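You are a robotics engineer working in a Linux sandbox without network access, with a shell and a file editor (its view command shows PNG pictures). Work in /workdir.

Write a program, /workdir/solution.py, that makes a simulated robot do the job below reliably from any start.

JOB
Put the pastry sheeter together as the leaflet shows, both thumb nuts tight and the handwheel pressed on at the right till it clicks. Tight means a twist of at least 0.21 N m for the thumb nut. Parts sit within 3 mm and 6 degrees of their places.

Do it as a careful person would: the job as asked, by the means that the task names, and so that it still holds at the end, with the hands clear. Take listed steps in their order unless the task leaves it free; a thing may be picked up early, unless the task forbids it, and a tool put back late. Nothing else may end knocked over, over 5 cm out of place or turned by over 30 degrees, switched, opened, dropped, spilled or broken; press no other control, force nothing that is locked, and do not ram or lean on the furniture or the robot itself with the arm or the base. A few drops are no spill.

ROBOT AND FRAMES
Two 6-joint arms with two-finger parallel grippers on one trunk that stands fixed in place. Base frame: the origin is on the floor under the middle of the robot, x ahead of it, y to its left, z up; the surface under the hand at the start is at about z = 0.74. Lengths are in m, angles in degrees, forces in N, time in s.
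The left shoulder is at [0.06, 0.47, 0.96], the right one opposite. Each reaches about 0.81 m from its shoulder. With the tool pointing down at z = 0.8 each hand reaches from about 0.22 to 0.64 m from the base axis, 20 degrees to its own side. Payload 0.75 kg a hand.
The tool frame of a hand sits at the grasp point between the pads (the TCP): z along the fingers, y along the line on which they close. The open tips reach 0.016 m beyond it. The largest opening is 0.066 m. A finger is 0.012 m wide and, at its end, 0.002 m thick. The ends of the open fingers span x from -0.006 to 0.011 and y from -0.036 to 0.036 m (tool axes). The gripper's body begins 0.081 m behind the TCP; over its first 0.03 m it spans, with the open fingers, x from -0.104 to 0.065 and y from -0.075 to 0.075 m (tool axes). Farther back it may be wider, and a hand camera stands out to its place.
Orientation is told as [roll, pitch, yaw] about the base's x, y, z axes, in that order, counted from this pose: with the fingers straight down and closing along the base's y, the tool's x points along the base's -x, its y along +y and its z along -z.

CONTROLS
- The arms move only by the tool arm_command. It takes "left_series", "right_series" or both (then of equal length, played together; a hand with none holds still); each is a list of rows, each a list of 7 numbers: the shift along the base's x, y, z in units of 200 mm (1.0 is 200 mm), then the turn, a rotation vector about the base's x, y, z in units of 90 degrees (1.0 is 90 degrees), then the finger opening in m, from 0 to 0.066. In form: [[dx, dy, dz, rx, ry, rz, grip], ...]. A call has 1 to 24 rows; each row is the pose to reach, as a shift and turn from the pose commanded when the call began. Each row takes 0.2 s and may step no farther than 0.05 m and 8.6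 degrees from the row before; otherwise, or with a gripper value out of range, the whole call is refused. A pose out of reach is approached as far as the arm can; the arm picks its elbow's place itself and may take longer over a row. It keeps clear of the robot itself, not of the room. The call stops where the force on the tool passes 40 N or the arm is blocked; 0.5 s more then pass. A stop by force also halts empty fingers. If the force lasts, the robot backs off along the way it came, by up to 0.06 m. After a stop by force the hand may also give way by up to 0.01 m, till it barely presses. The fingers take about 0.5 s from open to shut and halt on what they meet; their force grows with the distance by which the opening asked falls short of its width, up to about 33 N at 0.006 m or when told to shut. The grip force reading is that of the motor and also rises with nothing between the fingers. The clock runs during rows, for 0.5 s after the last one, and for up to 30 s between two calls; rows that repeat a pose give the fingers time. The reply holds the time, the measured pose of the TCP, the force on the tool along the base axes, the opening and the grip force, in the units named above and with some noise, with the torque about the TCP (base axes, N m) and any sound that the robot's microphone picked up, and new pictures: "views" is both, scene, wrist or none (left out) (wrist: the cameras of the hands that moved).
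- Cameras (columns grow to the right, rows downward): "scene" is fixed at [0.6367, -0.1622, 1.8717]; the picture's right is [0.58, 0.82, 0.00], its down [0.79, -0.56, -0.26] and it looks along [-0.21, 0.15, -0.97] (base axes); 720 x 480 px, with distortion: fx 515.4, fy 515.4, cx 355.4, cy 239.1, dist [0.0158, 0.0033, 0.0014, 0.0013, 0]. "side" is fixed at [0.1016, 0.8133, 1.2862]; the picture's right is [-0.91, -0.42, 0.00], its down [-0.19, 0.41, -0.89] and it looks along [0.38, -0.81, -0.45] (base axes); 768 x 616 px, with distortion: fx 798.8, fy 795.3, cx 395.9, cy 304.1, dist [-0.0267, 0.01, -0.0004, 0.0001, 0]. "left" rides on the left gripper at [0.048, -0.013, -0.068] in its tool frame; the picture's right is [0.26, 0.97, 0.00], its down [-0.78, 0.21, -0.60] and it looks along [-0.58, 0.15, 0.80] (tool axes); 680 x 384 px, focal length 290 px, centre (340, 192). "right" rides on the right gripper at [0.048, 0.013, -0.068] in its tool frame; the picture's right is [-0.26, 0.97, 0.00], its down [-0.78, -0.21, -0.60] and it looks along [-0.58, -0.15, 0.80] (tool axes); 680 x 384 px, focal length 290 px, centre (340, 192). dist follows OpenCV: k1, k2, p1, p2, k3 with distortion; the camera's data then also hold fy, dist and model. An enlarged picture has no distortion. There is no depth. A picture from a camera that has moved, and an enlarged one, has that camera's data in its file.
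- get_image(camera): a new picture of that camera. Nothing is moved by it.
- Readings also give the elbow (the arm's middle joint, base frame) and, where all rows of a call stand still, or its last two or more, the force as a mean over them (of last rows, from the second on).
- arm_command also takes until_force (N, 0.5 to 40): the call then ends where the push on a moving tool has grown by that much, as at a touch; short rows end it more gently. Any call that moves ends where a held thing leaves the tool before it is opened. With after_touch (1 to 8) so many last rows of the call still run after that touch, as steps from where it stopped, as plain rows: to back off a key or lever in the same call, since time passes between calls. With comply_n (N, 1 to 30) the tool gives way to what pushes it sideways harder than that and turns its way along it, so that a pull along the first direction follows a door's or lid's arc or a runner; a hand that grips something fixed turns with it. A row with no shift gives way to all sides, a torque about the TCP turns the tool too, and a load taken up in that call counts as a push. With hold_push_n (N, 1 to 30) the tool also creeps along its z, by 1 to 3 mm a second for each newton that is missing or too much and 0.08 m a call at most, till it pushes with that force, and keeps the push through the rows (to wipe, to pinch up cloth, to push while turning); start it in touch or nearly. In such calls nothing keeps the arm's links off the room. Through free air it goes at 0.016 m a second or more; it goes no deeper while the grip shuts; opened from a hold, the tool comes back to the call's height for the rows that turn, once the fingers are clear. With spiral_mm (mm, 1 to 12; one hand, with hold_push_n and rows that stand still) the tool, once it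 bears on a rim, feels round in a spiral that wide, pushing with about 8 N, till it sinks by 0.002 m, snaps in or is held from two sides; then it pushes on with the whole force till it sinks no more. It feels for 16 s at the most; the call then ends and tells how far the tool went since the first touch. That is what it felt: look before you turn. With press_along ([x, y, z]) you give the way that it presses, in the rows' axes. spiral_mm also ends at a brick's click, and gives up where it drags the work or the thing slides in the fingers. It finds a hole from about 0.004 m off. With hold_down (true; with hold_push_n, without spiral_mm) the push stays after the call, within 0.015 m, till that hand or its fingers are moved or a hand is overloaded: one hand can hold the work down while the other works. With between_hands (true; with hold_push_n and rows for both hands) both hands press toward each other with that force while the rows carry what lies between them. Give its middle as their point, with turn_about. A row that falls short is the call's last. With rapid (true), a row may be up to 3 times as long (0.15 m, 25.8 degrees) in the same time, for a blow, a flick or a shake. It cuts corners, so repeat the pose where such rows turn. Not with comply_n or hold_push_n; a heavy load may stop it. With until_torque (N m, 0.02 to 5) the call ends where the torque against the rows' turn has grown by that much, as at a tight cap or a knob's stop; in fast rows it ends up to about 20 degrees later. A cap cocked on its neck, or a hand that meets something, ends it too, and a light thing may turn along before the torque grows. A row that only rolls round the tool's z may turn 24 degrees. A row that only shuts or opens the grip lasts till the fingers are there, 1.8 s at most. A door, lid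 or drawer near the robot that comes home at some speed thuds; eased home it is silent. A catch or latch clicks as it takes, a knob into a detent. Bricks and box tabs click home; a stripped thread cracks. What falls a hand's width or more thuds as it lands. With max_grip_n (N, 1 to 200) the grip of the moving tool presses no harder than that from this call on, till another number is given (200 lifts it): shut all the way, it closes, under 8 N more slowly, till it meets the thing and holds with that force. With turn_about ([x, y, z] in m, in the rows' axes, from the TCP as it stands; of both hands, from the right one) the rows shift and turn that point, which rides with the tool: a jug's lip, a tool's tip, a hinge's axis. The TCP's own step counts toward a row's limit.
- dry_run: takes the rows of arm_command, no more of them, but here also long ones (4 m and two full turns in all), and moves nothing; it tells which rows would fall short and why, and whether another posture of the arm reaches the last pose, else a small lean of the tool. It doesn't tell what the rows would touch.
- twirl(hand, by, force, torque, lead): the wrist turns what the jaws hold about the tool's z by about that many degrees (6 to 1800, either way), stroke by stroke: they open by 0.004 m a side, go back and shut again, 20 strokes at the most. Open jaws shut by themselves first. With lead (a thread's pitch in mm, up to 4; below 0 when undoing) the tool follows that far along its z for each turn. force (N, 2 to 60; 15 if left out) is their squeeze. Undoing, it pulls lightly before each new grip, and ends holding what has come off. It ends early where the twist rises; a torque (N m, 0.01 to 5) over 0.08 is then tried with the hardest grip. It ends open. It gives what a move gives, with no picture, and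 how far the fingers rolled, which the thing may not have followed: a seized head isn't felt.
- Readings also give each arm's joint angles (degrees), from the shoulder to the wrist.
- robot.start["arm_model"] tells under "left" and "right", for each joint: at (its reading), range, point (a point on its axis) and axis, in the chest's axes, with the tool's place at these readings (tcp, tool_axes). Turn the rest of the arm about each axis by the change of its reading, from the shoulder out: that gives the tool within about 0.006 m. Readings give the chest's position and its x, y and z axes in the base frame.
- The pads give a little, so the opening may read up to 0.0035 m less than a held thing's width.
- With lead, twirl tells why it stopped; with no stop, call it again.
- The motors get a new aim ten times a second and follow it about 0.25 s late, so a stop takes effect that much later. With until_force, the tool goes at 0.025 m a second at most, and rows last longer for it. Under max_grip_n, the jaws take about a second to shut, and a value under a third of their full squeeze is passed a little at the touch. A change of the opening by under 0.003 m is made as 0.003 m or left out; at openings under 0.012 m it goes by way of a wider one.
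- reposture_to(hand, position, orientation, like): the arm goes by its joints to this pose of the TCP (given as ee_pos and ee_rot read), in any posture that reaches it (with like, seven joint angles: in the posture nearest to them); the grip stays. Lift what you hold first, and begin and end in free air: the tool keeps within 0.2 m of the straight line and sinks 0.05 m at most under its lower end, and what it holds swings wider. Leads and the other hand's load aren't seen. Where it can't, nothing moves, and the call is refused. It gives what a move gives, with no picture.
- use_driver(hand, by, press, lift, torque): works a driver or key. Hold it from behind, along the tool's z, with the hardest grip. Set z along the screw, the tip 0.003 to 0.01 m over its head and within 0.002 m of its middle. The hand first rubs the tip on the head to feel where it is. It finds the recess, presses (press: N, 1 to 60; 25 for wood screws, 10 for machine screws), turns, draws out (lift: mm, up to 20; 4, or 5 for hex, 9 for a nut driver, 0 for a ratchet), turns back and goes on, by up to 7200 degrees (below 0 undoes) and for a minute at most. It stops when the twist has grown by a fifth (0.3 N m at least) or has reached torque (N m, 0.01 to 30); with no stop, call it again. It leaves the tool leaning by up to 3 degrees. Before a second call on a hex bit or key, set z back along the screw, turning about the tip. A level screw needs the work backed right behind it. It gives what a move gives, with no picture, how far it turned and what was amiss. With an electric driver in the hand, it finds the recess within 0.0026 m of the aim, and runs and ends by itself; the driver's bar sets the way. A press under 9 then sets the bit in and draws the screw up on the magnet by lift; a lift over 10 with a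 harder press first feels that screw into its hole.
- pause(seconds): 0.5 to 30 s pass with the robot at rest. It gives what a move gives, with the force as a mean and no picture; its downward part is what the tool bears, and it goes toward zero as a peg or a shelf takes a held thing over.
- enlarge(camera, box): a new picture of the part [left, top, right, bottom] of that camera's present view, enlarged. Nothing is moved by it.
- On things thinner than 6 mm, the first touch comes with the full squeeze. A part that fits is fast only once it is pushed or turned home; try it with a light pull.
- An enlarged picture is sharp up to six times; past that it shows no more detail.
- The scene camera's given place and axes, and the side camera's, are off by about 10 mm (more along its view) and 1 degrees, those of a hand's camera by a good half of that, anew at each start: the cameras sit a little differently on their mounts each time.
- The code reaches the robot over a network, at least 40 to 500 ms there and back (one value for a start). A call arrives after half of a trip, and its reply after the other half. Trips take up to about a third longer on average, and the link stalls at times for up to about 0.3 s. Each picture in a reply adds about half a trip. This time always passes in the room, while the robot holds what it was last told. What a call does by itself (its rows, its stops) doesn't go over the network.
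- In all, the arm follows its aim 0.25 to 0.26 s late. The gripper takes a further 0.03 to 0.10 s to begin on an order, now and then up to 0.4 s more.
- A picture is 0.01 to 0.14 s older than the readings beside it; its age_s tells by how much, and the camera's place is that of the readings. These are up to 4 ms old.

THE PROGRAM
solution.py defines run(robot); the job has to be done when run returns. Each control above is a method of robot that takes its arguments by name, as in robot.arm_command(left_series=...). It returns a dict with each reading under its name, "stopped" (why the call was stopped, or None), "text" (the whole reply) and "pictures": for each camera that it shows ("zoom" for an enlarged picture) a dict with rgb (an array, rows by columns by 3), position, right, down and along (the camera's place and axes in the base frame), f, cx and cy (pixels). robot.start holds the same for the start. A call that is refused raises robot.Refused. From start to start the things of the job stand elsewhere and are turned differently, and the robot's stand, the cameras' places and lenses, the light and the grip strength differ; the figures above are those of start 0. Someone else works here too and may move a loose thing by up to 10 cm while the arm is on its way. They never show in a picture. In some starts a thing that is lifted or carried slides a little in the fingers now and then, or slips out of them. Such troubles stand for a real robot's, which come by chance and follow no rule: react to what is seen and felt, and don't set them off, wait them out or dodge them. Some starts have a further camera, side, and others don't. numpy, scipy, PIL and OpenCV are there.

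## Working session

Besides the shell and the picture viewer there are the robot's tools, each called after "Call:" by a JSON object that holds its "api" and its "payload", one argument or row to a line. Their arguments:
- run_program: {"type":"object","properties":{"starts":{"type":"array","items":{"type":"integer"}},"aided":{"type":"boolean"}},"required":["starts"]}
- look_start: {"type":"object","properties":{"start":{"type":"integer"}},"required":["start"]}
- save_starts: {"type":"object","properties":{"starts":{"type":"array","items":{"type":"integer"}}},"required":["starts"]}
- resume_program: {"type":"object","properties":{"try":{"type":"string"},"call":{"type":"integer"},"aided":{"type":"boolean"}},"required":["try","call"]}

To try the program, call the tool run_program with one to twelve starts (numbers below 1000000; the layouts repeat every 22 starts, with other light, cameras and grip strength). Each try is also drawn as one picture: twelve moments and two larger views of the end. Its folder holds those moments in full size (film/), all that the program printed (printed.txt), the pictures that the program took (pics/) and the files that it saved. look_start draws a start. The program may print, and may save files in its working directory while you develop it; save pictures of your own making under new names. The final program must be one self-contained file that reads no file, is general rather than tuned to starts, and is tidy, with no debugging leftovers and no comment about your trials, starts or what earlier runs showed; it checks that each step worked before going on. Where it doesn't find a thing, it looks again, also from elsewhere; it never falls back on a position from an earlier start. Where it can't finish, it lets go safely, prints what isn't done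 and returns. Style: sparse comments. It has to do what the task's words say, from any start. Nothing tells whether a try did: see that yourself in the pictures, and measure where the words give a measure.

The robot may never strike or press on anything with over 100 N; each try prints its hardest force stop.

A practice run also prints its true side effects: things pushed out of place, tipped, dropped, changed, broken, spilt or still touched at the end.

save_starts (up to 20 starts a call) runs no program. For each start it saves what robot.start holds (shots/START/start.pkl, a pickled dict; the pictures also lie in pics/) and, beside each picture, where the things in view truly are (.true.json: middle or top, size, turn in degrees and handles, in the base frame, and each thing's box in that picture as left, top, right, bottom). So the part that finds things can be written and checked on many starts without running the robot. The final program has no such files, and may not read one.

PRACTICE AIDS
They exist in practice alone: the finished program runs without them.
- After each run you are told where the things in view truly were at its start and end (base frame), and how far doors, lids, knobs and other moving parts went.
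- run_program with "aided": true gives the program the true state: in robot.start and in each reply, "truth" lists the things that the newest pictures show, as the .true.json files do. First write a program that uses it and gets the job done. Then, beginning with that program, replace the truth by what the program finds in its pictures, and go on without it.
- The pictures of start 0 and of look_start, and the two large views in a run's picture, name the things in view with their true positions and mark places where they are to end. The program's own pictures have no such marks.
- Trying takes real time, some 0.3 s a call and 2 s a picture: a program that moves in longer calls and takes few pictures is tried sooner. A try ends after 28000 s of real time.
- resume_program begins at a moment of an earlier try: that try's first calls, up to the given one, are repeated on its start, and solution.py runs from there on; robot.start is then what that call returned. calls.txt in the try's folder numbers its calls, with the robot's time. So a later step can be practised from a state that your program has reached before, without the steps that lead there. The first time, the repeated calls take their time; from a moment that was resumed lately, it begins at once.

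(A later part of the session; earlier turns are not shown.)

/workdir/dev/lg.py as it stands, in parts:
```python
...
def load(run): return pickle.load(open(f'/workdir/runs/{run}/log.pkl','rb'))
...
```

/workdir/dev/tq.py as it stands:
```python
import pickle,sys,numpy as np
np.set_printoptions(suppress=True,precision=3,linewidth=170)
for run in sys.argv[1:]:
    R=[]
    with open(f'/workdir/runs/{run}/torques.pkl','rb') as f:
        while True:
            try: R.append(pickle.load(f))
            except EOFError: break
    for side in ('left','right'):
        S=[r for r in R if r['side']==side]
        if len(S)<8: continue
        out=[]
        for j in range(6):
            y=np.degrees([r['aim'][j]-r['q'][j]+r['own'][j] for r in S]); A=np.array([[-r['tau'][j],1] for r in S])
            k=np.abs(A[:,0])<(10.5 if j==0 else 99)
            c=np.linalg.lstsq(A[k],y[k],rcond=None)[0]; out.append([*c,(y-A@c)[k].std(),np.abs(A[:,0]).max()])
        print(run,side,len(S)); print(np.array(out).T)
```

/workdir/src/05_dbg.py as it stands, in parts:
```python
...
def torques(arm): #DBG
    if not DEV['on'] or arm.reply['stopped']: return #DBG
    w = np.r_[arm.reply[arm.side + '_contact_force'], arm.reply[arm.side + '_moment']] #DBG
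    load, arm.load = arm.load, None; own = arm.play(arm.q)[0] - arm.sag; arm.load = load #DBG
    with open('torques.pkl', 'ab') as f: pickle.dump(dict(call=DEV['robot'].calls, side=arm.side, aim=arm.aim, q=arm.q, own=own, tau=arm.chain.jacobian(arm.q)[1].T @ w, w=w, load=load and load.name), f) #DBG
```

Call:
{"api": "run_program", "payload": {
  "starts": [23,25,26,28,30,31,33,37,38,43]
}}

```text
start 23: the program ran to its end; ended at 352 s after 152 calls; force stops 0; side effects: none; picture: runs/028_start23/film.png
truly, at the start (base frame, m): flour pan middle [0.474, -0.285, 0.763], turned -90.0 degrees; lower bearing middle [0.397, 0.502, 0.75], turned -87.0 degrees; lower bearing middle [0.347, 0.318, 0.768], turned 44.0 degrees; gap block middle [0.348, 0.424, 0.775], turned 173.0 degrees; gap block middle [0.45, 0.521, 0.757], turned 28.0 degrees; top block middle [0.556, 0.472, 0.768], turned 5.0 degrees; top block middle [0.479, -0.109, 0.768], turned 115.0 degrees; steel roller middle [0.565, 0.326, 0.777], turned 0.0 degrees; wooden roller middle [0.645, 0.335, 0.777], turned 0.0 degrees; dough table middle [0.554, -0.255, 0.766], turned -90.0 degrees; dough table middle [0.629, -0.332, 0.766], turned 88.0 degrees; finger guard middle [0.385, 0.045, 0.777], turned -90.0 degrees; bridge plate middle [0.481, 0.335, 0.777], turned -90.0 degrees; thumb nut middle [0.393, -0.214, 0.764], turned -145.0 degrees; thumb nut middle [0.373, -0.45, 0.749], turned 147.0 degrees; handwheel middle [0.407, -0.153, 0.793], turned 0.0 degrees
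truly, at the end (base frame, m): flour pan middle [0.557, 0.045, 0.781], turned 90.0 degrees; lower bearing middle [0.397, 0.502, 0.75], turned -87.0 degrees; lower bearing middle [0.347, 0.318, 0.768], turned 44.0 degrees; gap block middle [0.348, 0.424, 0.775], turned 173.0 degrees; gap block middle [0.45, 0.521, 0.757], turned 28.0 degrees; top block middle [0.556, 0.472, 0.768], turned 5.0 degrees; top block middle [0.479, -0.109, 0.768], turned 115.0 degrees; steel roller middle [0.565, 0.326, 0.777], turned 0.0 degrees; wooden roller middle [0.645, 0.335, 0.777], turned 0.0 degrees; dough table middle [0.554, -0.255, 0.766], turned -90.0 degrees; dough table middle [0.629, -0.332, 0.766], turned 88.0 degrees; finger guard middle [0.385, 0.045, 0.777], turned -90.0 degrees; bridge plate middle [0.481, 0.335, 0.777], turned -90.0 degrees; thumb nut middle [0.393, -0.214, 0.764], turned -145.0 degrees; thumb nut middle [0.373, -0.45, 0.749], turned 147.0 degrees; handwheel middle [0.407, -0.153, 0.793], turned 0.0 degrees
Giving up: no grasp takes the flour pan to its place.
Not done: flour pan, left lower bearing, right lower bearing, steel roller, left gap block, right gap block, wooden roller, left top block, right top block, back dough table, front dough table, finger guard, bridge plate, left thumb nut, right thumb nut, handwheel.

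start 25: the program ran to its end; ended at 421 s after 201 calls; force stops 2, the hardest at 43 N; side effects: none; picture: runs/028_start25/film.png
truly, at the start (base frame, m): flour pan middle [0.376, -0.429, 0.763], turned -98.0 degrees; lower bearing middle [0.44, 0.055, 0.768], turned -121.0 degrees; lower bearing middle [0.37, 0.138, 0.768], turned -1.0 degrees; gap block middle [0.307, -0.019, 0.775], turned 143.0 degrees; gap block middle [0.381, 0.383, 0.757], turned -1.0 degrees; top block middle [0.478, 0.366, 0.757], turned -14.0 degrees; top block middle [0.357, 0.037, 0.768], turned -98.0 degrees; steel roller middle [0.545, 0.165, 0.777], turned -8.0 degrees; wooden roller middle [0.626, 0.163, 0.777], turned -8.0 degrees; dough table middle [0.459, -0.41, 0.766], turned -98.0 degrees; dough table middle [0.579, -0.457, 0.766], turned 41.0 degrees; finger guard middle [0.33, -0.09, 0.777], turned -98.0 degrees; bridge plate middle [0.463, 0.185, 0.777], turned -98.0 degrees; thumb nut middle [0.275, -0.42, 0.764], turned -73.0 degrees; thumb nut middle [0.361, -0.544, 0.749], turned -147.0 degrees; handwheel middle [0.326, -0.29, 0.793], turned -8.0 degrees
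truly, at the end (base frame, m): flour pan middle [0.498, -0.113, 0.778], turned 83.0 degrees; lower bearing middle [0.487, -0.197, 0.808], turned -98.0 degrees; lower bearing middle [0.509, -0.029, 0.808], turned -98.0 degrees; gap block middle [0.307, -0.019, 0.775], turned 143.0 degrees; gap block middle [0.381, 0.383, 0.757], turned -1.0 degrees; top block middle [0.478, 0.366, 0.757], turned -14.0 degrees; top block middle [0.357, 0.037, 0.768], turned -98.0 degrees; steel roller middle [0.355, 0.204, 0.774], turned -9.0 degrees; wooden roller middle [0.626, 0.163, 0.777], turned -8.0 degrees; dough table middle [0.459, -0.41, 0.766], turned -98.0 degrees; dough table middle [0.579, -0.457, 0.766], turned 41.0 degrees; finger guard middle [0.33, -0.09, 0.777], turned -98.0 degrees; bridge plate middle [0.463, 0.185, 0.777], turned -98.0 degrees; thumb nut middle [0.275, -0.42, 0.764], turned -73.0 degrees; thumb nut middle [0.361, -0.544, 0.749], turned -147.0 degrees; handwheel middle [0.326, -0.29, 0.793], turned -8.0 degrees
Giving up: the left arm was stopped: stopped in row 5 (left hand): the arm was blocked; the commanded pose is now the measured one.
While standing back: the left arm was stopped: stopped in row 7 (left hand): the force on the tool passed its limit at 40 N (the readings are from after the stop); the commanded pose is now the measured one.
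While standing back: the left arm was stopped: stopped in row 9 (left hand): the force on the tool passed its limit at 43 N (the readings are from after the stop); the commanded pose is now the measured one.
Not done: steel roller, left gap block, right gap block, wooden roller, left top block, right top block, back dough table, front dough table, finger guard, bridge plate, left thumb nut, right thumb nut, handwheel.

start 26: the program ran to its end; ended at 1344 s after 563 calls; force stops 0; side effects: none; picture: runs/028_start26/film.png
truly, at the start (base frame, m): flour pan middle [0.425, -0.469, 0.763], turned -82.0 degrees; lower bearing middle [0.275, 0.265, 0.768], turned -55.0 degrees; lower bearing middle [0.367, 0.319, 0.75], turned 44.0 degrees; gap block middle [0.235, 0.207, 0.775], turned 168.0 degrees; gap block middle [0.363, 0.015, 0.775], turned 75.0 degrees; top block middle [0.27, 0.028, 0.768], turned -82.0 degrees; top block middle [0.257, -0.036, 0.768], turned -6.0 degrees; steel roller middle [0.424, 0.149, 0.777], turned 8.0 degrees; wooden roller middle [0.501, 0.169, 0.777], turned 8.0 degrees; dough table middle [0.499, -0.428, 0.766], turned -82.0 degrees; dough table middle [0.588, -0.415, 0.766], turned -82.0 degrees; finger guard middle [0.287, -0.156, 0.777], turned -82.0 degrees; bridge plate middle [0.339, 0.145, 0.777], turned -82.0 degrees; thumb nut middle [0.315, -0.471, 0.764], turned 127.0 degrees; thumb nut middle [0.307, -0.531, 0.764], turned -61.0 degrees; handwheel middle [0.338, -0.349, 0.793], turned 8.0 degrees
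truly, at the end (base frame, m): flour pan middle [0.455, -0.132, 0.778], turned 98.0 degrees; lower bearing middle [0.468, -0.214, 0.808], turned -82.0 degrees; lower bearing middle [0.444, -0.046, 0.808], turned 98.0 degrees; gap block middle [0.444, -0.046, 0.842], turned -82.0 degrees; gap block middle [0.468, -0.215, 0.842], turned 98.0 degrees; top block middle [0.443, -0.047, 0.876], turned -82.0 degrees; top block middle [0.468, -0.215, 0.876], turned -82.0 degrees; steel roller middle [0.457, -0.138, 0.815], turned 8.0 degrees; wooden roller middle [0.456, -0.131, 0.856], turned 8.0 degrees; dough table middle [0.517, -0.121, 0.832], turned 99.0 degrees; dough table middle [0.395, -0.139, 0.832], turned -81.0 degrees; finger guard middle [0.42, -0.137, 0.871], turned -82.0 degrees; bridge plate middle [0.455, -0.131, 0.904], turned -81.0 degrees; thumb nut middle [0.422, -0.05, 0.905], turned -118.0 degrees; thumb nut middle [0.307, -0.531, 0.764], turned -61.0 degrees; handwheel middle [0.338, -0.349, 0.793], turned 8.0 degrees
The left thumb nut holds 0.44 N m.
Giving up: no grasp takes the thumb nut to its place.
Not done: right thumb nut, handwheel.

start 28: the program ran to its end; ended at 1411 s after 696 calls; force stops 0; side effects: none; picture: runs/028_start28/film.png
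truly, at the start (base frame, m): flour pan middle [0.401, -0.339, 0.763], turned -86.0 degrees; lower bearing middle [0.229, 0.272, 0.768], turned 1.0 degrees; lower bearing middle [0.232, 0.199, 0.768], turned -80.0 degrees; gap block middle [0.355, 0.132, 0.775], turned 153.0 degrees; gap block middle [0.3, 0.202, 0.775], turned -63.0 degrees; top block middle [0.247, -0.001, 0.768], turned 120.0 degrees; top block middle [0.243, 0.106, 0.768], turned 174.0 degrees; steel roller middle [0.444, 0.277, 0.777], turned 4.0 degrees; wooden roller middle [0.523, 0.292, 0.777], turned 4.0 degrees; dough table middle [0.479, -0.304, 0.766], turned -86.0 degrees; dough table middle [0.597, -0.349, 0.766], turned -75.0 degrees; finger guard middle [0.287, -0.017, 0.777], turned -86.0 degrees; bridge plate middle [0.359, 0.279, 0.777], turned -86.0 degrees; thumb nut middle [0.322, -0.331, 0.765], turned 36.0 degrees; thumb nut middle [0.293, -0.442, 0.764], turned 39.0 degrees; handwheel middle [0.324, -0.214, 0.793], turned 4.0 degrees
truly, at the end (base frame, m): flour pan middle [0.456, -0.007, 0.778], turned -86.0 degrees; gap block middle [0.463, -0.089, 0.842], turned 94.0 degrees; gap block middle [0.45, 0.081, 0.842], turned -85.0 degrees; top block middle [0.463, -0.089, 0.876], turned 95.0 degrees; top block middle [0.45, 0.081, 0.876], turned -85.0 degrees; steel roller middle [0.457, -0.011, 0.815], turned 5.0 degrees; wooden roller middle [0.456, -0.005, 0.856], turned 4.0 degrees; dough table middle [0.519, 0.001, 0.832], turned -85.0 degrees; dough table middle [0.395, -0.008, 0.832], turned -86.0 degrees; finger guard middle [0.42, -0.006, 0.871], turned -85.0 degrees; bridge plate middle [0.456, -0.005, 0.904], turned 95.0 degrees; thumb nut middle [0.429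, 0.079, 0.905], turned 154.0 degrees; thumb nut middle [0.484, -0.087, 0.905], turned -107.0 degrees; handwheel middle [0.466, -0.126, 0.815], turned 5.0 degrees
The left thumb nut holds 0.51 N m.
The right thumb nut holds 0.44 N m.
The handwheel has clicked.
The sheeter is put together.

start 30: the program ran to its end; ended at 131 s after 70 calls; force stops 0; side effects: none; picture: runs/028_start30/film.png
truly, at the start (base frame, m): flour pan middle [0.441, -0.336, 0.763], turned -92.0 degrees; lower bearing middle [0.54, 0.442, 0.75], turned 42.0 degrees; lower bearing middle [0.361, 0.174, 0.768], turned -24.0 degrees; gap block middle [0.379, 0.395, 0.775], turned -66.0 degrees; gap block middle [0.356, 0.282, 0.775], turned -155.0 degrees; top block middle [0.47, 0.132, 0.768], turned -157.0 degrees; top block middle [0.325, 0.086, 0.768], turned 143.0 degrees; steel roller middle [0.548, 0.273, 0.777], turned -2.0 degrees; wooden roller middle [0.628, 0.279, 0.777], turned -2.0 degrees; dough table middle [0.522, -0.308, 0.766], turned -92.0 degrees; dough table middle [0.64, -0.371, 0.766], turned -117.0 degrees; finger guard middle [0.36, -0.004, 0.777], turned -92.0 degrees; bridge plate middle [0.464, 0.283, 0.777], turned -92.0 degrees; thumb nut middle [0.362, -0.304, 0.764], turned -92.0 degrees; thumb nut middle [0.358, -0.429, 0.764], turned 31.0 degrees; handwheel middle [0.377, -0.203, 0.793], turned -2.0 degrees
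truly, at the end (base frame, m): flour pan middle [0.441, -0.336, 0.763], turned -92.0 degrees; lower bearing middle [0.54, 0.442, 0.75], turned 42.0 degrees; lower bearing middle [0.361, 0.174, 0.768], turned -24.0 degrees; gap block middle [0.379, 0.395, 0.775], turned -66.0 degrees; gap block middle [0.356, 0.282, 0.775], turned -155.0 degrees; top block middle [0.47, 0.132, 0.768], turned -157.0 degrees; top block middle [0.325, 0.086, 0.768], turned 143.0 degrees; steel roller middle [0.548, 0.273, 0.777], turned -2.0 degrees; wooden roller middle [0.628, 0.279, 0.777], turned -2.0 degrees; dough table middle [0.522, -0.308, 0.766], turned -92.0 degrees; dough table middle [0.64, -0.371, 0.766], turned -117.0 degrees; finger guard middle [0.36, -0.004, 0.777], turned -92.0 degrees; bridge plate middle [0.464, 0.283, 0.777], turned -92.0 degrees; thumb nut middle [0.362, -0.304, 0.764], turned -92.0 degrees; thumb nut middle [0.358, -0.429, 0.764], turned 31.0 degrees; handwheel middle [0.377, -0.203, 0.793], turned -2.0 degrees
Giving up: no grasp takes the flour pan to its place.
Not done: flour pan, left lower bearing, right lower bearing, steel roller, left gap block, right gap block, wooden roller, left top block, right top block, back dough table, front dough table, finger guard, bridge plate, left thumb nut, right thumb nut, handwheel.

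start 31: the program ran to its end; ended at 236 s after 125 calls; force stops 0; side effects: none; picture: runs/028_start31/film.png
truly, at the start (base frame, m): flour pan middle [0.454, -0.32, 0.763], turned -87.0 degrees; lower bearing middle [0.365, 0.174, 0.768], turned -61.0 degrees; lower bearing middle [0.441, 0.474, 0.75], turned 149.0 degrees; gap block middle [0.333, 0.404, 0.775], turned 108.0 degrees; gap block middle [0.441, 0.164, 0.775], turned -4.0 degrees; top block middle [0.506, 0.153, 0.768], turned 61.0 degrees; top block middle [0.367, 0.295, 0.768], turned 156.0 degrees; steel roller middle [0.511, 0.295, 0.777], turned 3.0 degrees; wooden roller middle [0.591, 0.308, 0.777], turned 3.0 degrees; dough table middle [0.533, -0.286, 0.766], turned -87.0 degrees; dough table middle [0.689, -0.348, 0.764], turned 6.0 degrees; finger guard middle [0.347, 0.004, 0.777], turned -87.0 degrees; bridge plate middle [0.427, 0.299, 0.777], turned -87.0 degrees; thumb nut middle [0.467, -0.205, 0.764], turned -104.0 degrees; thumb nut middle [0.335, -0.301, 0.764], turned -124.0 degrees; handwheel middle [0.38, -0.193, 0.793], turned 3.0 degrees
truly, at the end (base frame, m): flour pan middle [0.318, 0.265, 0.763], turned 93.0 degrees; lower bearing middle [0.365, 0.174, 0.768], turned -61.0 degrees; lower bearing middle [0.441, 0.474, 0.75], turned 149.0 degrees; gap block middle [0.333, 0.404, 0.775], turned 108.0 degrees; gap block middle [0.441, 0.164, 0.775], turned -4.0 degrees; top block middle [0.506, 0.153, 0.768], turned 61.0 degrees; top block middle [0.367, 0.295, 0.768], turned 156.0 degrees; steel roller middle [0.511, 0.295, 0.777], turned 3.0 degrees; wooden roller middle [0.591, 0.308, 0.777], turned 3.0 degrees; dough table middle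 [0.533, -0.286, 0.766], turned -87.0 degrees; dough table middle [0.689, -0.348, 0.764], turned 6.0 degrees; finger guard middle [0.347, 0.004, 0.777], turned -87.0 degrees; bridge plate middle [0.427, 0.299, 0.777], turned -87.0 degrees; thumb nut middle [0.467, -0.205, 0.764], turned -104.0 degrees; thumb nut middle [0.335, -0.301, 0.764], turned -124.0 degrees; handwheel middle [0.38, -0.193, 0.793], turned 3.0 degrees
Giving up: out of reach for the left arm.
Not done: flour pan, left lower bearing, right lower bearing, steel roller, left gap block, right gap block, wooden roller, left top block, right top block, back dough table, front dough table, finger guard, bridge plate, left thumb nut, right thumb nut, handwheel.

start 33: the program ran to its end; ended at 482 s after 279 calls; force stops 0; side effects: none; picture: runs/028_start33/film.png
truly, at the start (base frame, m): flour pan middle [0.418, -0.348, 0.763], turned -92.0 degrees; lower bearing middle [0.349, 0.362, 0.768], turned 171.0 degrees; lower bearing middle [0.416, 0.407, 0.768], turned -138.0 degrees; gap block middle [0.307, 0.118, 0.775], turned 167.0 degrees; gap block middle [0.327, 0.411, 0.775], turned -90.0 degrees; top block middle [0.406, 0.137, 0.768], turned 159.0 degrees; top block middle [0.454, 0.131, 0.768], turned 31.0 degrees; steel roller middle [0.528, 0.26, 0.777], turned -2.0 degrees; wooden roller middle [0.608, 0.266, 0.777], turned -2.0 degrees; dough table middle [0.499, -0.321, 0.766], turned -92.0 degrees; dough table middle [0.59, -0.411, 0.766], turned -108.0 degrees; finger guard middle [0.339, -0.015, 0.777], turned -92.0 degrees; bridge plate middle [0.444, 0.271, 0.777], turned -92.0 degrees; thumb nut middle [0.309, -0.322, 0.764], turned -59.0 degrees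; thumb nut middle [0.388, -0.462, 0.749], turned 80.0 degrees; handwheel middle [0.355, -0.214, 0.793], turned -2.0 degrees
truly, at the end (base frame, m): flour pan middle [0.51, -0.021, 0.778], turned -92.0 degrees; lower bearing middle [0.507, -0.106, 0.808], turned 88.0 degrees; lower bearing middle [0.513, 0.064, 0.808], turned 88.0 degrees; gap block middle [0.506, -0.106, 0.842], turned 88.0 degrees; gap block middle [0.512, 0.064, 0.842], turned 88.0 degrees; top block middle [0.406, 0.137, 0.768], turned 159.0 degrees; top block middle [0.454, 0.131, 0.768], turned 31.0 degrees; steel roller middle [0.51, -0.03, 0.815], turned -2.0 degrees; wooden roller middle [0.323, 0.204, 0.774], turned -1.0 degrees; dough table middle [0.499, -0.321, 0.766], turned -92.0 degrees; dough table middle [0.59, -0.411, 0.766], turned -108.0 degrees; finger guard middle [0.339, -0.015, 0.777], turned -92.0 degrees; bridge plate middle [0.444, 0.271, 0.777], turned -92.0 degrees; thumb nut middle [0.309, -0.322, 0.764], turned -59.0 degrees; thumb nut middle [0.388, -0.462, 0.749], turned 80.0 degrees; handwheel middle [0.355, -0.214, 0.793], turned -2.0 degrees
Giving up: the wooden roller cannot be made out in the hand.
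Not done: wooden roller, left top block, right top block, back dough table, front dough table, finger guard, bridge plate, left thumb nut, right thumb nut, handwheel.

start 37: the program ran to its end; ended at 340 s after 191 calls; force stops 0; side effects: none; picture: runs/028_start37/film.png
truly, at the start (base frame, m): flour pan middle [0.426, -0.442, 0.763], turned -89.0 degrees; lower bearing middle [0.255, 0.325, 0.768], turned 119.0 degrees; lower bearing middle [0.35, 0.075, 0.768], turned 6.0 degrees; gap block middle [0.315, 0.161, 0.775], turned -146.0 degrees; gap block middle [0.611, 0.278, 0.76], turned 11.0 degrees; top block middle [0.251, 0.244, 0.768], turned 163.0 degrees; top block middle [0.473, 0.389, 0.75], turned -132.0 degrees; steel roller middle [0.471, 0.213, 0.777], turned 3.0 degrees; wooden roller middle [0.551, 0.226, 0.777], turned 3.0 degrees; dough table middle [0.495, -0.31, 0.766], turned -1.0 degrees; dough table middle [0.58, -0.466, 0.766], turned 101.0 degrees; finger guard middle [0.307, -0.078, 0.777], turned -87.0 degrees; bridge plate middle [0.386, 0.217, 0.777], turned -87.0 degrees; thumb nut middle [0.329, -0.349, 0.764], turned -142.0 degrees; thumb nut middle [0.316, -0.494, 0.764], turned -66.0 degrees; handwheel middle [0.339, -0.275, 0.793], turned 3.0 degrees
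truly, at the end (base frame, m): flour pan middle [0.504, -0.437, 0.763], turned 94.0 degrees; lower bearing middle [0.255, 0.325, 0.768], turned 119.0 degrees; lower bearing middle [0.35, 0.075, 0.768], turned 6.0 degrees; gap block middle [0.315, 0.161, 0.775], turned -146.0 degrees; gap block middle [0.611, 0.278, 0.76], turned 11.0 degrees; top block middle [0.251, 0.244, 0.768], turned 163.0 degrees; top block middle [0.473, 0.389, 0.75], turned -132.0 degrees; steel roller middle [0.471, 0.213, 0.777], turned 3.0 degrees; wooden roller middle [0.551, 0.226, 0.777], turned 3.0 degrees; dough table middle [0.495, -0.31, 0.766], turned -1.0 degrees; dough table middle [0.58, -0.466, 0.766], turned 101.0 degrees; finger guard middle [0.307, -0.078, 0.777], turned -87.0 degrees; bridge plate middle [0.386, 0.217, 0.777], turned -87.0 degrees; thumb nut middle [0.329, -0.349, 0.764], turned -142.0 degrees; thumb nut middle [0.316, -0.494, 0.764], turned -66.0 degrees; handwheel middle [0.339, -0.275, 0.793], turned 3.0 degrees
Giving up: the flour pan has turned in the fingers.
Not done: flour pan, left lower bearing, right lower bearing, steel roller, left gap block, right gap block, wooden roller, left top block, right top block, back dough table, front dough table, finger guard, bridge plate, left thumb nut, right thumb nut, handwheel.

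start 38: the program ran to its end; ended at 872 s after 574 calls; force stops 0; side effects: none; picture: runs/028_start38/film.png
truly, at the start (base frame, m): flour pan middle [0.398, -0.284, 0.763], turned -81.0 degrees; lower bearing middle [0.262, 0.452, 0.768], turned -40.0 degrees; lower bearing middle [0.208, 0.454, 0.768], turned -160.0 degrees; gap block middle [0.304, 0.19, 0.775], turned 152.0 degrees; gap block middle [0.218, 0.08, 0.775], turned -86.0 degrees; top block middle [0.243, 0.338, 0.768], turned 146.0 degrees; top block middle [0.368, 0.182, 0.768], turned -12.0 degrees; steel roller middle [0.394, 0.334, 0.777], turned 9.0 degrees; wooden roller middle [0.471, 0.355, 0.777], turned 9.0 degrees; dough table middle [0.473, -0.242, 0.766], turned -81.0 degrees; dough table middle [0.573, -0.265, 0.766], turned -70.0 degrees; finger guard middle [0.259, 0.029, 0.777], turned -81.0 degrees; bridge plate middle [0.309, 0.33, 0.777], turned -81.0 degrees; thumb nut middle [0.319, -0.233, 0.764], turned 20.0 degrees; thumb nut middle [0.322, -0.322, 0.764], turned -78.0 degrees; handwheel middle [0.311, -0.164, 0.793], turned 9.0 degrees
truly, at the end (base frame, m): flour pan middle [0.426, 0.057, 0.778], turned -81.0 degrees; lower bearing middle [0.413, 0.139, 0.808], turned 99.0 degrees; lower bearing middle [0.44, -0.03, 0.808], turned -81.0 degrees; gap block middle [0.413, 0.139, 0.842], turned 99.0 degrees; gap block middle [0.44, -0.03, 0.842], turned -81.0 degrees; top block middle [0.414, 0.139, 0.876], turned -81.0 degrees; top block middle [0.44, -0.029, 0.876], turned 99.0 degrees; steel roller middle [0.428, 0.047, 0.815], turned 9.0 degrees; wooden roller middle [0.426, 0.055, 0.856], turned 9.0 degrees; dough table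 middle [0.391, -0.325, 0.766], turned -71.0 degrees; dough table middle [0.573, -0.265, 0.766], turned -70.0 degrees; finger guard middle [0.259, 0.029, 0.777], turned -81.0 degrees; bridge plate middle [0.309, 0.33, 0.777], turned -81.0 degrees; thumb nut middle [0.318, -0.233, 0.764], turned 20.0 degrees; thumb nut middle [0.322, -0.322, 0.764], turned -78.0 degrees; handwheel middle [0.311, -0.164, 0.793], turned 9.0 degrees
Giving up: the back dough table does not enter.
Not done: back dough table, front dough table, finger guard, bridge plate, left thumb nut, right thumb nut, handwheel.

start 43: the program ran to its end; ended at 433 s after 235 calls; force stops 5, the hardest at 45 N; side effects: sh lower is still touched; picture: runs/028_start43/film.png
truly, at the start (base frame, m): flour pan middle [0.398, -0.546, 0.762], turned -127.0 degrees; lower bearing middle [0.489, 0.311, 0.768], turned 130.0 degrees; lower bearing middle [0.348, 0.009, 0.768], turned -57.0 degrees; gap block middle [0.379, 0.366, 0.757], turned -28.0 degrees; gap block middle [0.318, -0.149, 0.775], turned 47.0 degrees; top block middle [0.414, 0.008, 0.768], turned 133.0 degrees; top block middle [0.356, 0.118, 0.768], turned 152.0 degrees; steel roller middle [0.551, 0.162, 0.777], turned -3.0 degrees; wooden roller middle [0.632, 0.166, 0.777], turned -3.0 degrees; dough table middle [0.51, -0.418, 0.766], turned -93.0 degrees; dough table middle [0.657, -0.451, 0.759], turned -84.0 degrees; finger guard middle [0.357, -0.109, 0.777], turned -93.0 degrees; bridge plate middle [0.468, 0.175, 0.777], turned -93.0 degrees; thumb nut middle [0.315, -0.383, 0.764], turned 97.0 degrees; thumb nut middle [0.311, -0.477, 0.764], turned -100.0 degrees; handwheel middle [0.368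, -0.309, 0.793], turned -3.0 degrees
truly, at the end (base frame, m): flour pan middle [0.527, -0.118, 0.778], turned 87.0 degrees; lower bearing middle [0.531, -0.034, 0.808], turned -93.0 degrees; lower bearing middle [0.522, -0.204, 0.808], turned -93.0 degrees; gap block middle [0.379, 0.366, 0.757], turned -28.0 degrees; gap block middle [0.318, -0.149, 0.775], turned 47.0 degrees; top block middle [0.414, 0.008, 0.768], turned 133.0 degrees; top block middle [0.356, 0.118, 0.768], turned 152.0 degrees; steel roller middle [0.521, 0.148, 0.82], turned -65.0 degrees; wooden roller middle [0.632, 0.166, 0.777], turned -3.0 degrees; dough table middle [0.51, -0.418, 0.766], turned -93.0 degrees; dough table middle [0.657, -0.451, 0.759], turned -84.0 degrees; finger guard middle [0.357, -0.109, 0.777], turned -93.0 degrees; bridge plate middle [0.462, 0.178, 0.777], turned -93.0 degrees; thumb nut middle [0.315, -0.383, 0.764], turned 97.0 degrees; thumb nut middle [0.311, -0.477, 0.764], turned -100.0 degrees; handwheel middle [0.368, -0.309, 0.793], turned -3.0 degrees
Giving up: the left arm was stopped: stopped in row 6 (left hand): the force on the tool passed its limit at 40 N (the readings are from after the stop); the commanded pose is now the measured one.
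While standing back: the left arm was stopped: stopped in row 9 (left hand): the force on the tool passed its limit at 40 N (the readings are from after the stop); the commanded pose is now the measured one.
While standing back: the left arm was stopped: stopped in row 9 (left hand): the force on the tool passed its limit at 45 N (the readings are from after the stop); the commanded pose is now the measured one.
While standing back: the left arm was stopped: stopped in row 8 (left hand): the force on the tool passed its limit at 40 N (the readings are from after the stop); the commanded pose is now the measured one.
While standing back: the left arm was stopped: stopped in row 8 (left hand): the force on the tool passed its limit at 40 N (the readings are from after the stop); the commanded pose is now the measured one.
Not done: steel roller, left gap block, right gap block, wooden roller, left top block, right top block, back dough table, front dough table, finger guard, bridge plate, left thumb nut, right thumb nut, handwheel.
```

```bash
cd /workdir; for s in 23 25 26 28 30 31 33 37 38 43; do echo "## $s"; grep -E "TROUBLE|heard|END" runs/028_start$s/log.txt | cut -c1-140 | uniq | head -9; done
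```

```text
## 23
[ 435 c149 k54] TROUBLE the flour pan does not sit right
[ 435 c149 k54] TROUBLE no grasp takes the flour pan to its place
[ 436 c149 k54] TROUBLE no grasp takes the flour pan to its place
[ 446 c152 k54] END cpu 50 rss 338
## 25
[ 493 c179 k59] TROUBLE the left arm was stopped: stopped in row 5 (left hand): the arm was blocked; the commanded pose is now the measured 
[ 499 c181 k60] TROUBLE the left arm was stopped: stopped in row 5 (left hand): the arm was blocked; the commanded pose is now the measured 
[ 504 c183 k61] TROUBLE the left arm was stopped: stopped in row 5 (left hand): the arm was blocked; the commanded pose is now the measured 
[ 510 c185 k62] TROUBLE the left arm was stopped: stopped in row 5 (left hand): the arm was blocked; the commanded pose is now the measured 
[ 516 c187 k63] TROUBLE the left arm was stopped: stopped in row 5 (left hand): the arm was blocked; the commanded pose is now the measured 
[ 552 c201 k66] END cpu 38 rss 274
## 26
[ 210 c76 k34] TROUBLE the flour pan has shifted in the fingers
[2416 c561 k161] TROUBLE no grasp takes the thumb nut to its place
[2418 c561 k161] TROUBLE no grasp takes the thumb nut to its place
[2420 c561 k161] TROUBLE no grasp takes the thumb nut to its place
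[2422 c561 k161] TROUBLE no grasp takes the thumb nut to its place
[2424 c561 k161] TROUBLE no grasp takes the thumb nut to its place
[2437 c563 k161] END cpu 100 rss 270
## 28
[1076 c432 k144] TROUBLE the bridge plate sticks on the way in
[1189 c480 k157] TROUBLE the thumb nut has shifted in the fingers
[2662 c691 k187]    ! arm_command None ['heard: snap']
[2672 c696 k189] END cpu 99 rss 254
## 30
[ 162 c70 k31] TROUBLE no grasp takes the flour pan to its place
[ 163 c70 k31] TROUBLE no grasp takes the flour pan to its place
[ 165 c70 k31] TROUBLE no grasp takes the flour pan to its place
[ 167 c70 k31] TROUBLE no grasp takes the flour pan to its place
[ 169 c70 k31] TROUBLE no grasp takes the flour pan to its place
[ 169 c70 k31] END cpu 21 rss 245
## 31
[ 278 c112 k40] TROUBLE out of reach for the left arm
[ 280 c113 k41] TROUBLE out of reach for the left arm
[ 282 c114 k42] TROUBLE out of reach for the left arm
[ 285 c115 k43] TROUBLE out of reach for the left arm
[ 287 c116 k44] TROUBLE out of reach for the left arm
[ 306 c125 k45] END cpu 30 rss 284
## 33
[ 398 c177 k63] TROUBLE the steel roller has shifted in the fingers
[ 586 c255 k88] TROUBLE the wooden roller cannot be made out in the hand
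[ 586 c256 k89] TROUBLE the wooden roller cannot be made out in the hand
[ 608 c265 k94] TROUBLE the wooden roller cannot be made out in the hand
[ 610 c267 k95] TROUBLE the wooden roller cannot be made out in the hand
[ 618 c270 k96] TROUBLE the wooden roller cannot be made out in the hand
[ 645 c279 k97] END cpu 50 rss 255
## 37
[ 169 c76 k32] TROUBLE the fingers missed the flour pan
[ 225 c98 k39] TROUBLE the flour pan has turned in the fingers
[ 317 c126 k47] TROUBLE the flour pan has turned in the fingers
[ 398 c154 k55] TROUBLE the flour pan has turned in the fingers
[ 480 c182 k63] TROUBLE the flour pan has turned in the fingers
[ 503 c191 k64] END cpu 52 rss 268
## 38
[ 880 c362 k118] TROUBLE the right arm was stopped: stopped in row 11 (right hand): the held thing left the tool; the commanded pose is now 
[ 925 c383 k124] TROUBLE the dough table has shifted in the fingers
[ 936 c389 k126] TROUBLE the dough table has shifted in the fingers
[1292 c482 k146] TROUBLE the back dough table does not enter
[1657 c562 k165] TROUBLE the back dough table does not enter
[1710 c574 k166] END cpu 86 rss 335
## 43
[ 206 c91 k38] TROUBLE the flour pan has turned in the fingers
[ 249 c105 k44] TROUBLE the flour pan has shifted in the fingers
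[ 433 c178 k64] TROUBLE the right arm was stopped: stopped in row 8 (right hand): the held thing left the tool; the commanded pose is now th
[ 533 c219 k76] TROUBLE the left arm was stopped: stopped in row 5 (left hand): the arm was blocked; the commanded pose is now the measured 
[ 544 c222 k77] TROUBLE the left arm was stopped: stopped in row 5 (left hand): the arm was blocked; the commanded pose is now the measured 
[ 553 c224 k78] TROUBLE the left arm was stopped: stopped in row 6 (left hand): the arm was blocked; the commanded pose is now the measured 
[ 562 c226 k79] TROUBLE the left arm was stopped: stopped in row 6 (left hand): the arm was blocked; the commanded pose is now the measured 
[ 570 c228 k80] TROUBLE the left arm was stopped: stopped in row 6 (left hand): the force on the tool passed its limit at 40 N (the readings
[ 585 c235 k83] END cpu 51 rss 285
```

```bash
cd /workdir; cat dev/lv.sh; dev/lv.sh 028_start25 160 182 'sight|checkp' 170; echo; dev/lv.sh 028_start43 150 222 'sight|checkp' 170; python dev/tq.py 028_start28 028_start26
```

```text
#!/bin/bash
# lv.sh run from to : log lines between two calls
awk -v a=$2 -v b=$3 '{ if (match($0,/ c[0-9]+ k/)) { c=substr($0,RSTART+2,RLENGTH-4)+0; if (c>=a && c<=b) print } }' /workdir/runs/$1/log.txt | sed 's/ sd \[.*//; s/^\[ *[0-9]* /[/; s/  */ /g' | grep -v "${4:-checkpoint}" | cut -c1-${5:-140}
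[c160 k55] above [ -0.27 0.33 100. -0.01 0.07 0.14]
[c161 k55] peck [-0.27 -0.48 88.2 -0.02 -0.07 0.02]
[c162 k55] down 0 [-0.07 0.27 0.89 -0.03 0.27 0.17]
[c167 k55] sight right wrong 0.5 score 0.80 n 1314 [ 0.18 -0.35 0.26 0.01 0.04 -0.03]
[c167 k56] inspect right lower bearing 0.87 n 420 [-0.41 0.1 -1.29 -0.4 0.41 -0.29]
[c167 k57] checkpoint 167
[c167 k57] == steel roller
[c167 k57] plan steel roller: left g38 w37 cost 4.0 via 0 tilt [15, 47] open 50 rel 1 
[c171 k57] recheck steel roller 0.76 0.76 n 273 p=[ 8.7 289.4 21.3] r=[-0.2 -0. 0.1] by [-0.48 0.34 -0.39]
[c175 k58] at grasp [ 0.89 0.15 1.62 -0.08 -0.08 0.01]
[c176 k58] shut 37.0 of 37.0 force 33.4 [ 0.07 0.25 1.61 -0.08 -0.18 -0.05]
[c178 k58] feel 0.71 n 94 scale 1 [ 0.84 0.1 0.29 0.04 -0.28 -0.02]
[c178 k59] plan steel roller: left g98 w37 cost 3.2 via 0 tilt [47] open 50 rel 1 
[c179 k59] ! arm_command stopped in row 5 (left hand): the arm was blocked; the commanded pose is now the measured one []
[c179 k59] TROUBLE the left arm was stopped: stopped in row 5 (left hand): the arm was blocked; the commanded pose is now the measured one
[c179 k59] checkpoint 179
[c179 k59] == steel roller
[c180 k59] feel 0.71 n 94 scale 0.4 [-0.04 -0.01 0.03 0.01 -0.01 -0.03]
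[c180 k60] plan steel roller: left g98 w37 cost 3.2 via 0 tilt [47] open 50 rel 1 
[c181 k60] ! arm_command stopped in row 5 (left hand): the arm was blocked; the commanded pose is now the measured one []
[c181 k60] TROUBLE the left arm was stopped: stopped in row 5 (left hand): the arm was blocked; the commanded pose is now the measured one
[c181 k60] checkpoint 181
[c181 k60] == steel roller
[c182 k60] feel 0.70 n 94 scale 0.4 [-0.64 -0.02 0.12 -0. 0.16 -0.07]
[c182 k61] plan steel roller: left g98 w37 cost 3.3 via 0 tilt [47] open 50 rel 1 

[c152 k57] recheck lower bearing 0.74 0.74 n 471 p=[-61.3 427.3 -2.6] r=[ 0.6 0.1 42.8] by [-0.26 0.56 -2.52]
[c152 k57] identify 0.75 rank 1.88 vs 1.87 p=[-61.1 427.3 -2.4] r=[ 0.5 0.1 42.8]
[c153 k58] at grasp [ 0.04 -0.19 0.91 -0.19 -0.19 0.09]
[c154 k58] shut 20.3 of 20.7 force 32.1 [-0.34 -0.81 0.5 -0.12 -0.27 0.09]
[c157 k58] feel 0.87 n 843 scale 1 [ 0.41 0.09 0.05 0.88 -0.2 0.4 ]
[c157 k59] plan left lower bearing: left g240 w21 cost 3.0 via 0 tilt [45] open 34 rel 2 
[c161 k59] feel 0.86 n 796 scale 0.4 [-0.04 0.02 0. -0.08 -0. -0.01]
[c161 k60] sight left wrong 0.7 score 0.81 n 535 [-1.06 0.65 1.26 -0.08 0.12 0.01]
[c162 k61] above [-0.93 0.84 97.45 0.14 0.36 -0.01]
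[c163 k61] peck [ 0.01 0.14 86.66 0.02 0.1 0.16]
[c164 k61] down 0 [-0.11 -0.61 2.3 0.06 0.07 0.1 ]
[c169 k61] sight left wrong 0.7 score 0.88 n 1346 [-0.68 0.84 1.3 -0.04 0.13 0.05]
[c169 k62] inspect left lower bearing 0.86 n 322 [ 0.33 -0.08 -0.43 0.18 0.4 -0.32]
[c169 k63] checkpoint 169
[c169 k63] == right lower bearing
[c169 k63] plan right lower bearing: right g124 w21 cost 1.7 via 0 tilt [29, 30] open 34 rel 2 
[c175 k63] recheck lower bearing 0.73 0.73 n 561 p=[-184.1 118.7 -0. ] r=[-0.1 0.7 36.4] by [0.99 0.95 0.04]
[c175 k63] identify 0.73 rank 1.87 vs 1.88 p=[-184. 118.7 -0. ] r=[-0.1 0.7 36.4]
[c176 k64] at grasp [ 0.26 -0.6 0.77 -0.09 0.17 0.1 ]
[c177 k64] shut 20.3 of 20.7 force 33.1 [ 1.3 -0.72 0.5 0.02 -0.22 0. ]
[c178 k64] ! arm_command stopped in row 8 (right hand): the held thing left the tool; the commanded pose is now the measured one []
[c178 k64] TROUBLE the right arm was stopped: stopped in row 8 (right hand): the held thing left the tool; the commanded pose is now the measured one
[c178 k64] checkpoint 178
[c178 k64] == right lower bearing
[c181 k64] adrift [ 1.64 -0.82 -1.56 -0.23 1.04 1.87]
[c184 k64] overview 0.75
[c185 k66] examine scene [-196. 114. 8.] [('lower bearing', 0.73)] p=[-193.6 114.3 -0.1] r=[ 0.1 0.5 31.3]
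[c185 k66] plan right lower bearing: right g21 w21 cost 1.0 via 0 tilt [30, 30] open 34 rel 2 
[c189 k66] recheck lower bearing 0.74 0.74 n 570 p=[-192.6 115. -0.3] r=[ 0. 0.5 31.1] by [ 0.99 0.63 -0.19]
[c189 k66] identify 0.74 rank 1.91 vs 1.91 p=[-192.6 115. -0.3] r=[ 0. 0.5 31.1]
[c190 k67] at grasp [-0.43 -0.4 1.64 0.07 -0.15 -0.11]
[c191 k67] shut 20.3 of 20.7 force 33.3 [ 0.36 0.05 1.54 0.01 -0.2 -0.05]
[c194 k67] feel 0.80 n 764 scale 1 [-0.8 -0.12 -0.13 -0.32 0.04 -0.84]
[c194 k68] plan right lower bearing: right g240 w21 cost 0.6 via 0 tilt [30] open 34 rel 2 
[c197 k68] feel 0.71 n 545 scale 0.4 [ 1.25 -0.13 0.72 0.28 3.85 -0.06]
[c197 k69] sight right wrong 0.6 score 0.79 n 406 [-0.29 -0.37 0.33 0.09 0.02 -0.08]
[c198 k70] above [-1.22 -0.07 99.74 -0.15 0.49 -0.25]
[c199 k70] peck [ 0.37 -0.66 88.05 -0.3 0.11 -0.13]
[c200 k70] down 0 [ 0.42 -0.53 2.18 -0.03 0.06 0.03]
[c205 k70] sight right wrong 0.5 score 0.77 n 1064 [-1.11 0.26 0.3 -0.03 -0.04 -0.16]
[c205 k71] inspect right lower bearing 0.83 n 154 [-0.44 -0.26 -0.1 0.04 -0.31 0.21]
[c209 k72] sight right wrong 0.6 score 0.71 n 983 [-0.15 -1.25 -0.39 0.02 -0.16 0.06]
[c209 k73] inspect right lower bearing 0.76 n 743 [-0.35 -0.26 -0.29 0.03 0.18 0.15]
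[c209 k74] checkpoint 209
[c209 k74] == steel roller
[c209 k74] plan steel roller: left g10 w37 cost 20.7 via 2 tilt [21, 15] open 50 rel 0 p=[-140. 237. 19.] r=[ 0. 0. 180.]
[c211 k74] adrift [-0.03 1.1 -1.79 -0.47 0.86 -0.59]
[c213 k74] recheck steel roller 0.72 0.72 n 272 p=[ 9.9 289.8 20.7] r=[-0.3 0.2 -0.1] by [ 0.49 0.19 -1.68]
[c215 k75] at grasp [-0.07 -0.51 0.07 0.14 -0.04 -0.05]
[c216 k75] shut 37.1 of 37.0 force 33.6 [ 0.22 -0.39 -0.14 0.13 -0.03 -0.15]
[c218 k75] feel 0.83 n 91 scale 1 [-0.59 0.15 0.21 0.06 -0.42 0.01]
[c218 k76] plan steel roller: left g98 w37 cost 19.9 via 2 tilt [16] open 50 rel 0 p=[-140. 237. 19.] r=[ 0. 0. 180.]
[c219 k76] ! arm_command stopped in row 5 (left hand): the arm was blocked; the commanded pose is now the measured one []
[c219 k76] TROUBLE the left arm was stopped: stopped in row 5 (left hand): the arm was blocked; the commanded pose is now the measured one
[c219 k76] checkpoint 219
[c219 k76] == steel roller
[c221 k76] feel 0.81 n 92 scale 0.4 [ 0.05 -0.08 0.23 -0. -0.32 -0.1 ]
[c221 k77] plan steel roller: left g98 w37 cost 19.9 via 2 tilt [16] open 50 rel 0 p=[-140. 237. 19.] r=[ 0. 0. 180.]
[c222 k77] ! arm_command stopped in row 5 (left hand): the arm was blocked; the commanded pose is now the measured one []
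[c222 k77] TROUBLE the left arm was stopped: stopped in row 5 (left hand): the arm was blocked; the commanded pose is now the measured one
[c222 k77] checkpoint 222
[c222 k77] == steel roller
028_start28 left 201
[[ 0.097  0.236  0.146  0.175 -0.001  4.459]
 [-0.017  0.077 -0.085  0.026  0.008 -0.089]
 [ 0.156  1.158  0.351  0.191  0.348  0.307]
 [ 1.77  12.319  5.537  0.796  3.804  0.558]]
028_start28 right 262
[[ 0.261  0.314  0.193  0.212 -0.051  3.671]
 [ 0.019  0.461 -0.066  0.01   0.071  0.039]
 [ 0.22   0.967  0.336  0.271  0.341  0.385]
 [ 7.617  9.855  6.2    1.588  3.546  0.456]]
028_start26 left 84
[[-0.025  0.339  0.177  0.047  0.018  1.358]
 [ 0.014  0.291  0.026  0.032 -0.019 -0.016]
 [ 0.167  0.931  0.279  0.237  0.308  0.327]
 [ 2.271  6.51   5.237  0.781  2.597  0.15 ]]
028_start26 right 273
[[ 0.12   0.336  0.158  0.273 -0.03   3.915]
 [-0.012  0.462 -0.026 -0.018  0.016  0.081]
 [ 0.164  0.847  0.288  0.219  0.386  0.316]
 [ 2.008 10.555  4.341  0.752  4.227  0.464]]
```

```bash
cd /workdir; cat > dev/mv1.py <<'EOF'
import pickle,sys,numpy as np
np.set_printoptions(suppress=True,precision=1,linewidth=170)
def rd(p):
    R=[]
    with open(p,'rb') as f:
        while True:
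            try: R.append(pickle.load(f))
            except EOFError: return R
run,a,b=sys.argv[1],int(sys.argv[2]),int(sys.argv[3])
for r in rd(f'/workdir/runs/{run}/torques.pkl'):
    if a<=r['call']<=b: print(r['call'],r['side'][0],'q',np.degrees(r['q']),'aim-q',np.degrees(r['aim']-r['q']),'tau',r['tau'],'F',r['w'][:3])
EOF
python dev/mv1.py 028_start25 174 200; python dev/mv1.py 028_start43 214 235; sed -n 177,181p runs/028_start25/calls.txt; ls runs/028_start25 | grep -v ck_; python - <<'EOF'
import pickle,numpy as np
np.set_printoptions(suppress=True,precision=1,linewidth=170)
for r,cs in (('028_start25',(179,181,183,185,187)),('028_start43',(219,222,224,226,228))):
  for c in cs:
    d=pickle.load(open(f'/workdir/runs/{r}/ck_{c}.pkl','rb')); print(c,np.degrees(d['arms'][0]['q']),np.degrees(d['arms'][1]['q']))
EOF
```

```text
174 l q [25.5 51.1 63.  14.7 61.3 98.8] aim-q [ 0.2 -3.2  0.3  0.2 -0.7  0.1] tau [-0.2  1.8  0.4 -0.2 -0.4 -0.1] F [ 2.4 -0.8 -3.9]
175 l q [25.5 51.  63.6 14.8 60.8 98.7] aim-q [ 0.2 -3.1  0.4  0.  -0.3 -0.1] tau [-0.8 -1.1 -4.   0.1 -2.8 -0. ] F [14.2 -6.5 -2.5]
176 l q [25.5 50.7 64.1 14.8 60.5 98.6] aim-q [ 0.2 -2.8 -0.1  0.  -0.   0. ] tau [-0.7 -2.1 -3.8  0.2 -2.2 -0. ] F [11.3 -4.9  0.3]
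177 l q [25.5 47.3 63.4 14.3 64.7 99.7] aim-q [ 0.  -3.9 -1.3 -0.   0.5  0.5] tau [ 0.1  5.7  3.  -0.4 -0.   0. ] F [ -0.4  -0.2 -10.4]
192 l q [ 30.4  17.  118.1  25.9  38.3  89.3] aim-q [ 0.3  2.1  1.   1.2 -1.3 -1.2] tau [-0.1  0.3 -0.6 -0.1 -0.3 -0. ] F [ 2.2 -1.2 -1.2]
195 l q [ 30.8  22.4 119.7  29.1  34.5  84.6] aim-q [ 0.1 -0.3 -0.   0.4 -0.1 -0.1] tau [-0.2  0.1 -0.6 -0.1 -0.3 -0.1] F [ 2.4 -0.8 -0.9]
196 l q [ 30.7  22.1 119.7  29.1  34.5  84.8] aim-q [-0.1 -2.8 -0.4  0.2  0.1  0.2] tau [-0.   3.2  0.2 -0.1 -0.7  0. ] F [  4.   -3.  -10.1]
197 l q [ 30.6  23.2 119.8  30.9  33.5  82.6] aim-q [ 0.1  0.3  0.  -0.1 -0.5  0.5] tau [ 0.  -2.9 -1.1  0.1  0.4 -0. ] F [-0.5  0.8  8.9]
198 l q [ 30.6  23.2 119.7  30.9  33.5  82.6] aim-q [-0.  -1.5 -0.4  0.3 -0.   0. ] tau [ 0.3  1.   0.9 -0.   0.1  0. ] F [-1.4 -0.1 -2.5]
199 l q [ 30.6  23.2 119.7  30.9  33.5  82.6] aim-q [-0.  -1.5 -0.4  0.3 -0.   0. ] tau [ 0.2  1.   0.8 -0.   0.1  0. ] F [-0.8 -0.1 -2.4]
200 l q [ 29.4  16.2 119.5  26.4  40.   87.2] aim-q [-0.1 -2.2 -0.8 -0.5  0.4  0.7] tau [-0.   2.1  1.5 -0.2 -0.   0. ] F [-0.8  0.3 -5.8]
214 l q [ 40.4  55.9  54.8 -21.8  65.2 -42.2] aim-q [-0.1 -0.4 -0.2 -0.3 -0.1  0.3] tau [-0.4  0.6  2.1  0.1  1.7 -0. ] F [-7.1  5.6  1.5]
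215 l q [ 40.6  56.1  54.8 -21.9  65.2 -41.9] aim-q [ 0.1 -0.6  0.1 -0.1 -0.3  0.1] tau [-0.5 -0.7  0.3 -0.2  0.7 -0. ] F [-1.9  2.3  2.3]
216 l q [ 40.5  56.1  54.8 -21.9  65.1 -42. ] aim-q [ 0.1 -0.6  0.1 -0.1 -0.2  0.2] tau [-0.8  0.3  2.4  0.1  2.1  0. ] F [-8.3  7.3  2.8]
217 l q [ 40.5  55.5  54.1 -21.3  68.9 -43.7] aim-q [ 0.  -6.6 -1.3 -0.4  0.6 -0.3] tau [ 0.8  6.7  0.5  0.6 -3.   0. ] F [ 10.7  -8.6 -16.3]
220 l q [ 40.5  53.9  51.3 -21.   72.1 -44.8] aim-q [ 0.  -3.6  1.2  0.1 -0.6  0.2] tau [ 0.   5.6  2.6  0.7 -0.4  0. ] F [  0.9  -0.6 -10.4]
177 377.5 s arm_command
178 378.0 s get_image
179 381.0 s arm_command
180 381.4 s get_image
181 384.3 s arm_command
calls.txt
film
film.png
keep
log.txt
moves.pkl
pics
printed.txt
solution.py
torques.pkl
179 [25.5 46.9 63.4 14.3 64.5 99.6] [-29.9 -40.2 130.    0.1  65.2   0.5]
181 [25.5 46.6 62.4 14.1 64.7 99.7] [-29.9 -40.2 130.    0.1  65.2   0.5]
183 [25.5 46.5 61.5 14.  64.9 99.6] [-29.9 -40.2 130.    0.1  65.2   0.5]
185 [25.4 46.1 60.1 14.  65.4 99.6] [-29.9 -40.2 130.    0.1  65.2   0.5]
187 [25.4 45.9 58.8 14.  65.5 99.7] [-29.9 -40.2 130.    0.1  65.2   0.5]
219 [ 40.5  55.7  53.9 -20.9  69.3 -43.7] [-30.3 -39.6 130.4  -0.2  64.5  -0.2]
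222 [ 40.5  53.7  49.2 -20.9  72.4 -44.9] [-30.3 -39.6 130.4  -0.2  64.5  -0.2]
224 [ 40.5  53.6  48.4 -21.   72.6 -44.7] [-30.3 -39.6 130.4  -0.2  64.5  -0.2]
226 [ 40.5  53.3  46.3 -20.7  73.7 -45. ] [-30.3 -39.6 130.4  -0.2  64.5  -0.2]
228 [ 40.5  53.2  45.2 -20.5  73.5 -45.1] [-30.3 -39.6 130.4  -0.2  64.5  -0.2]
```

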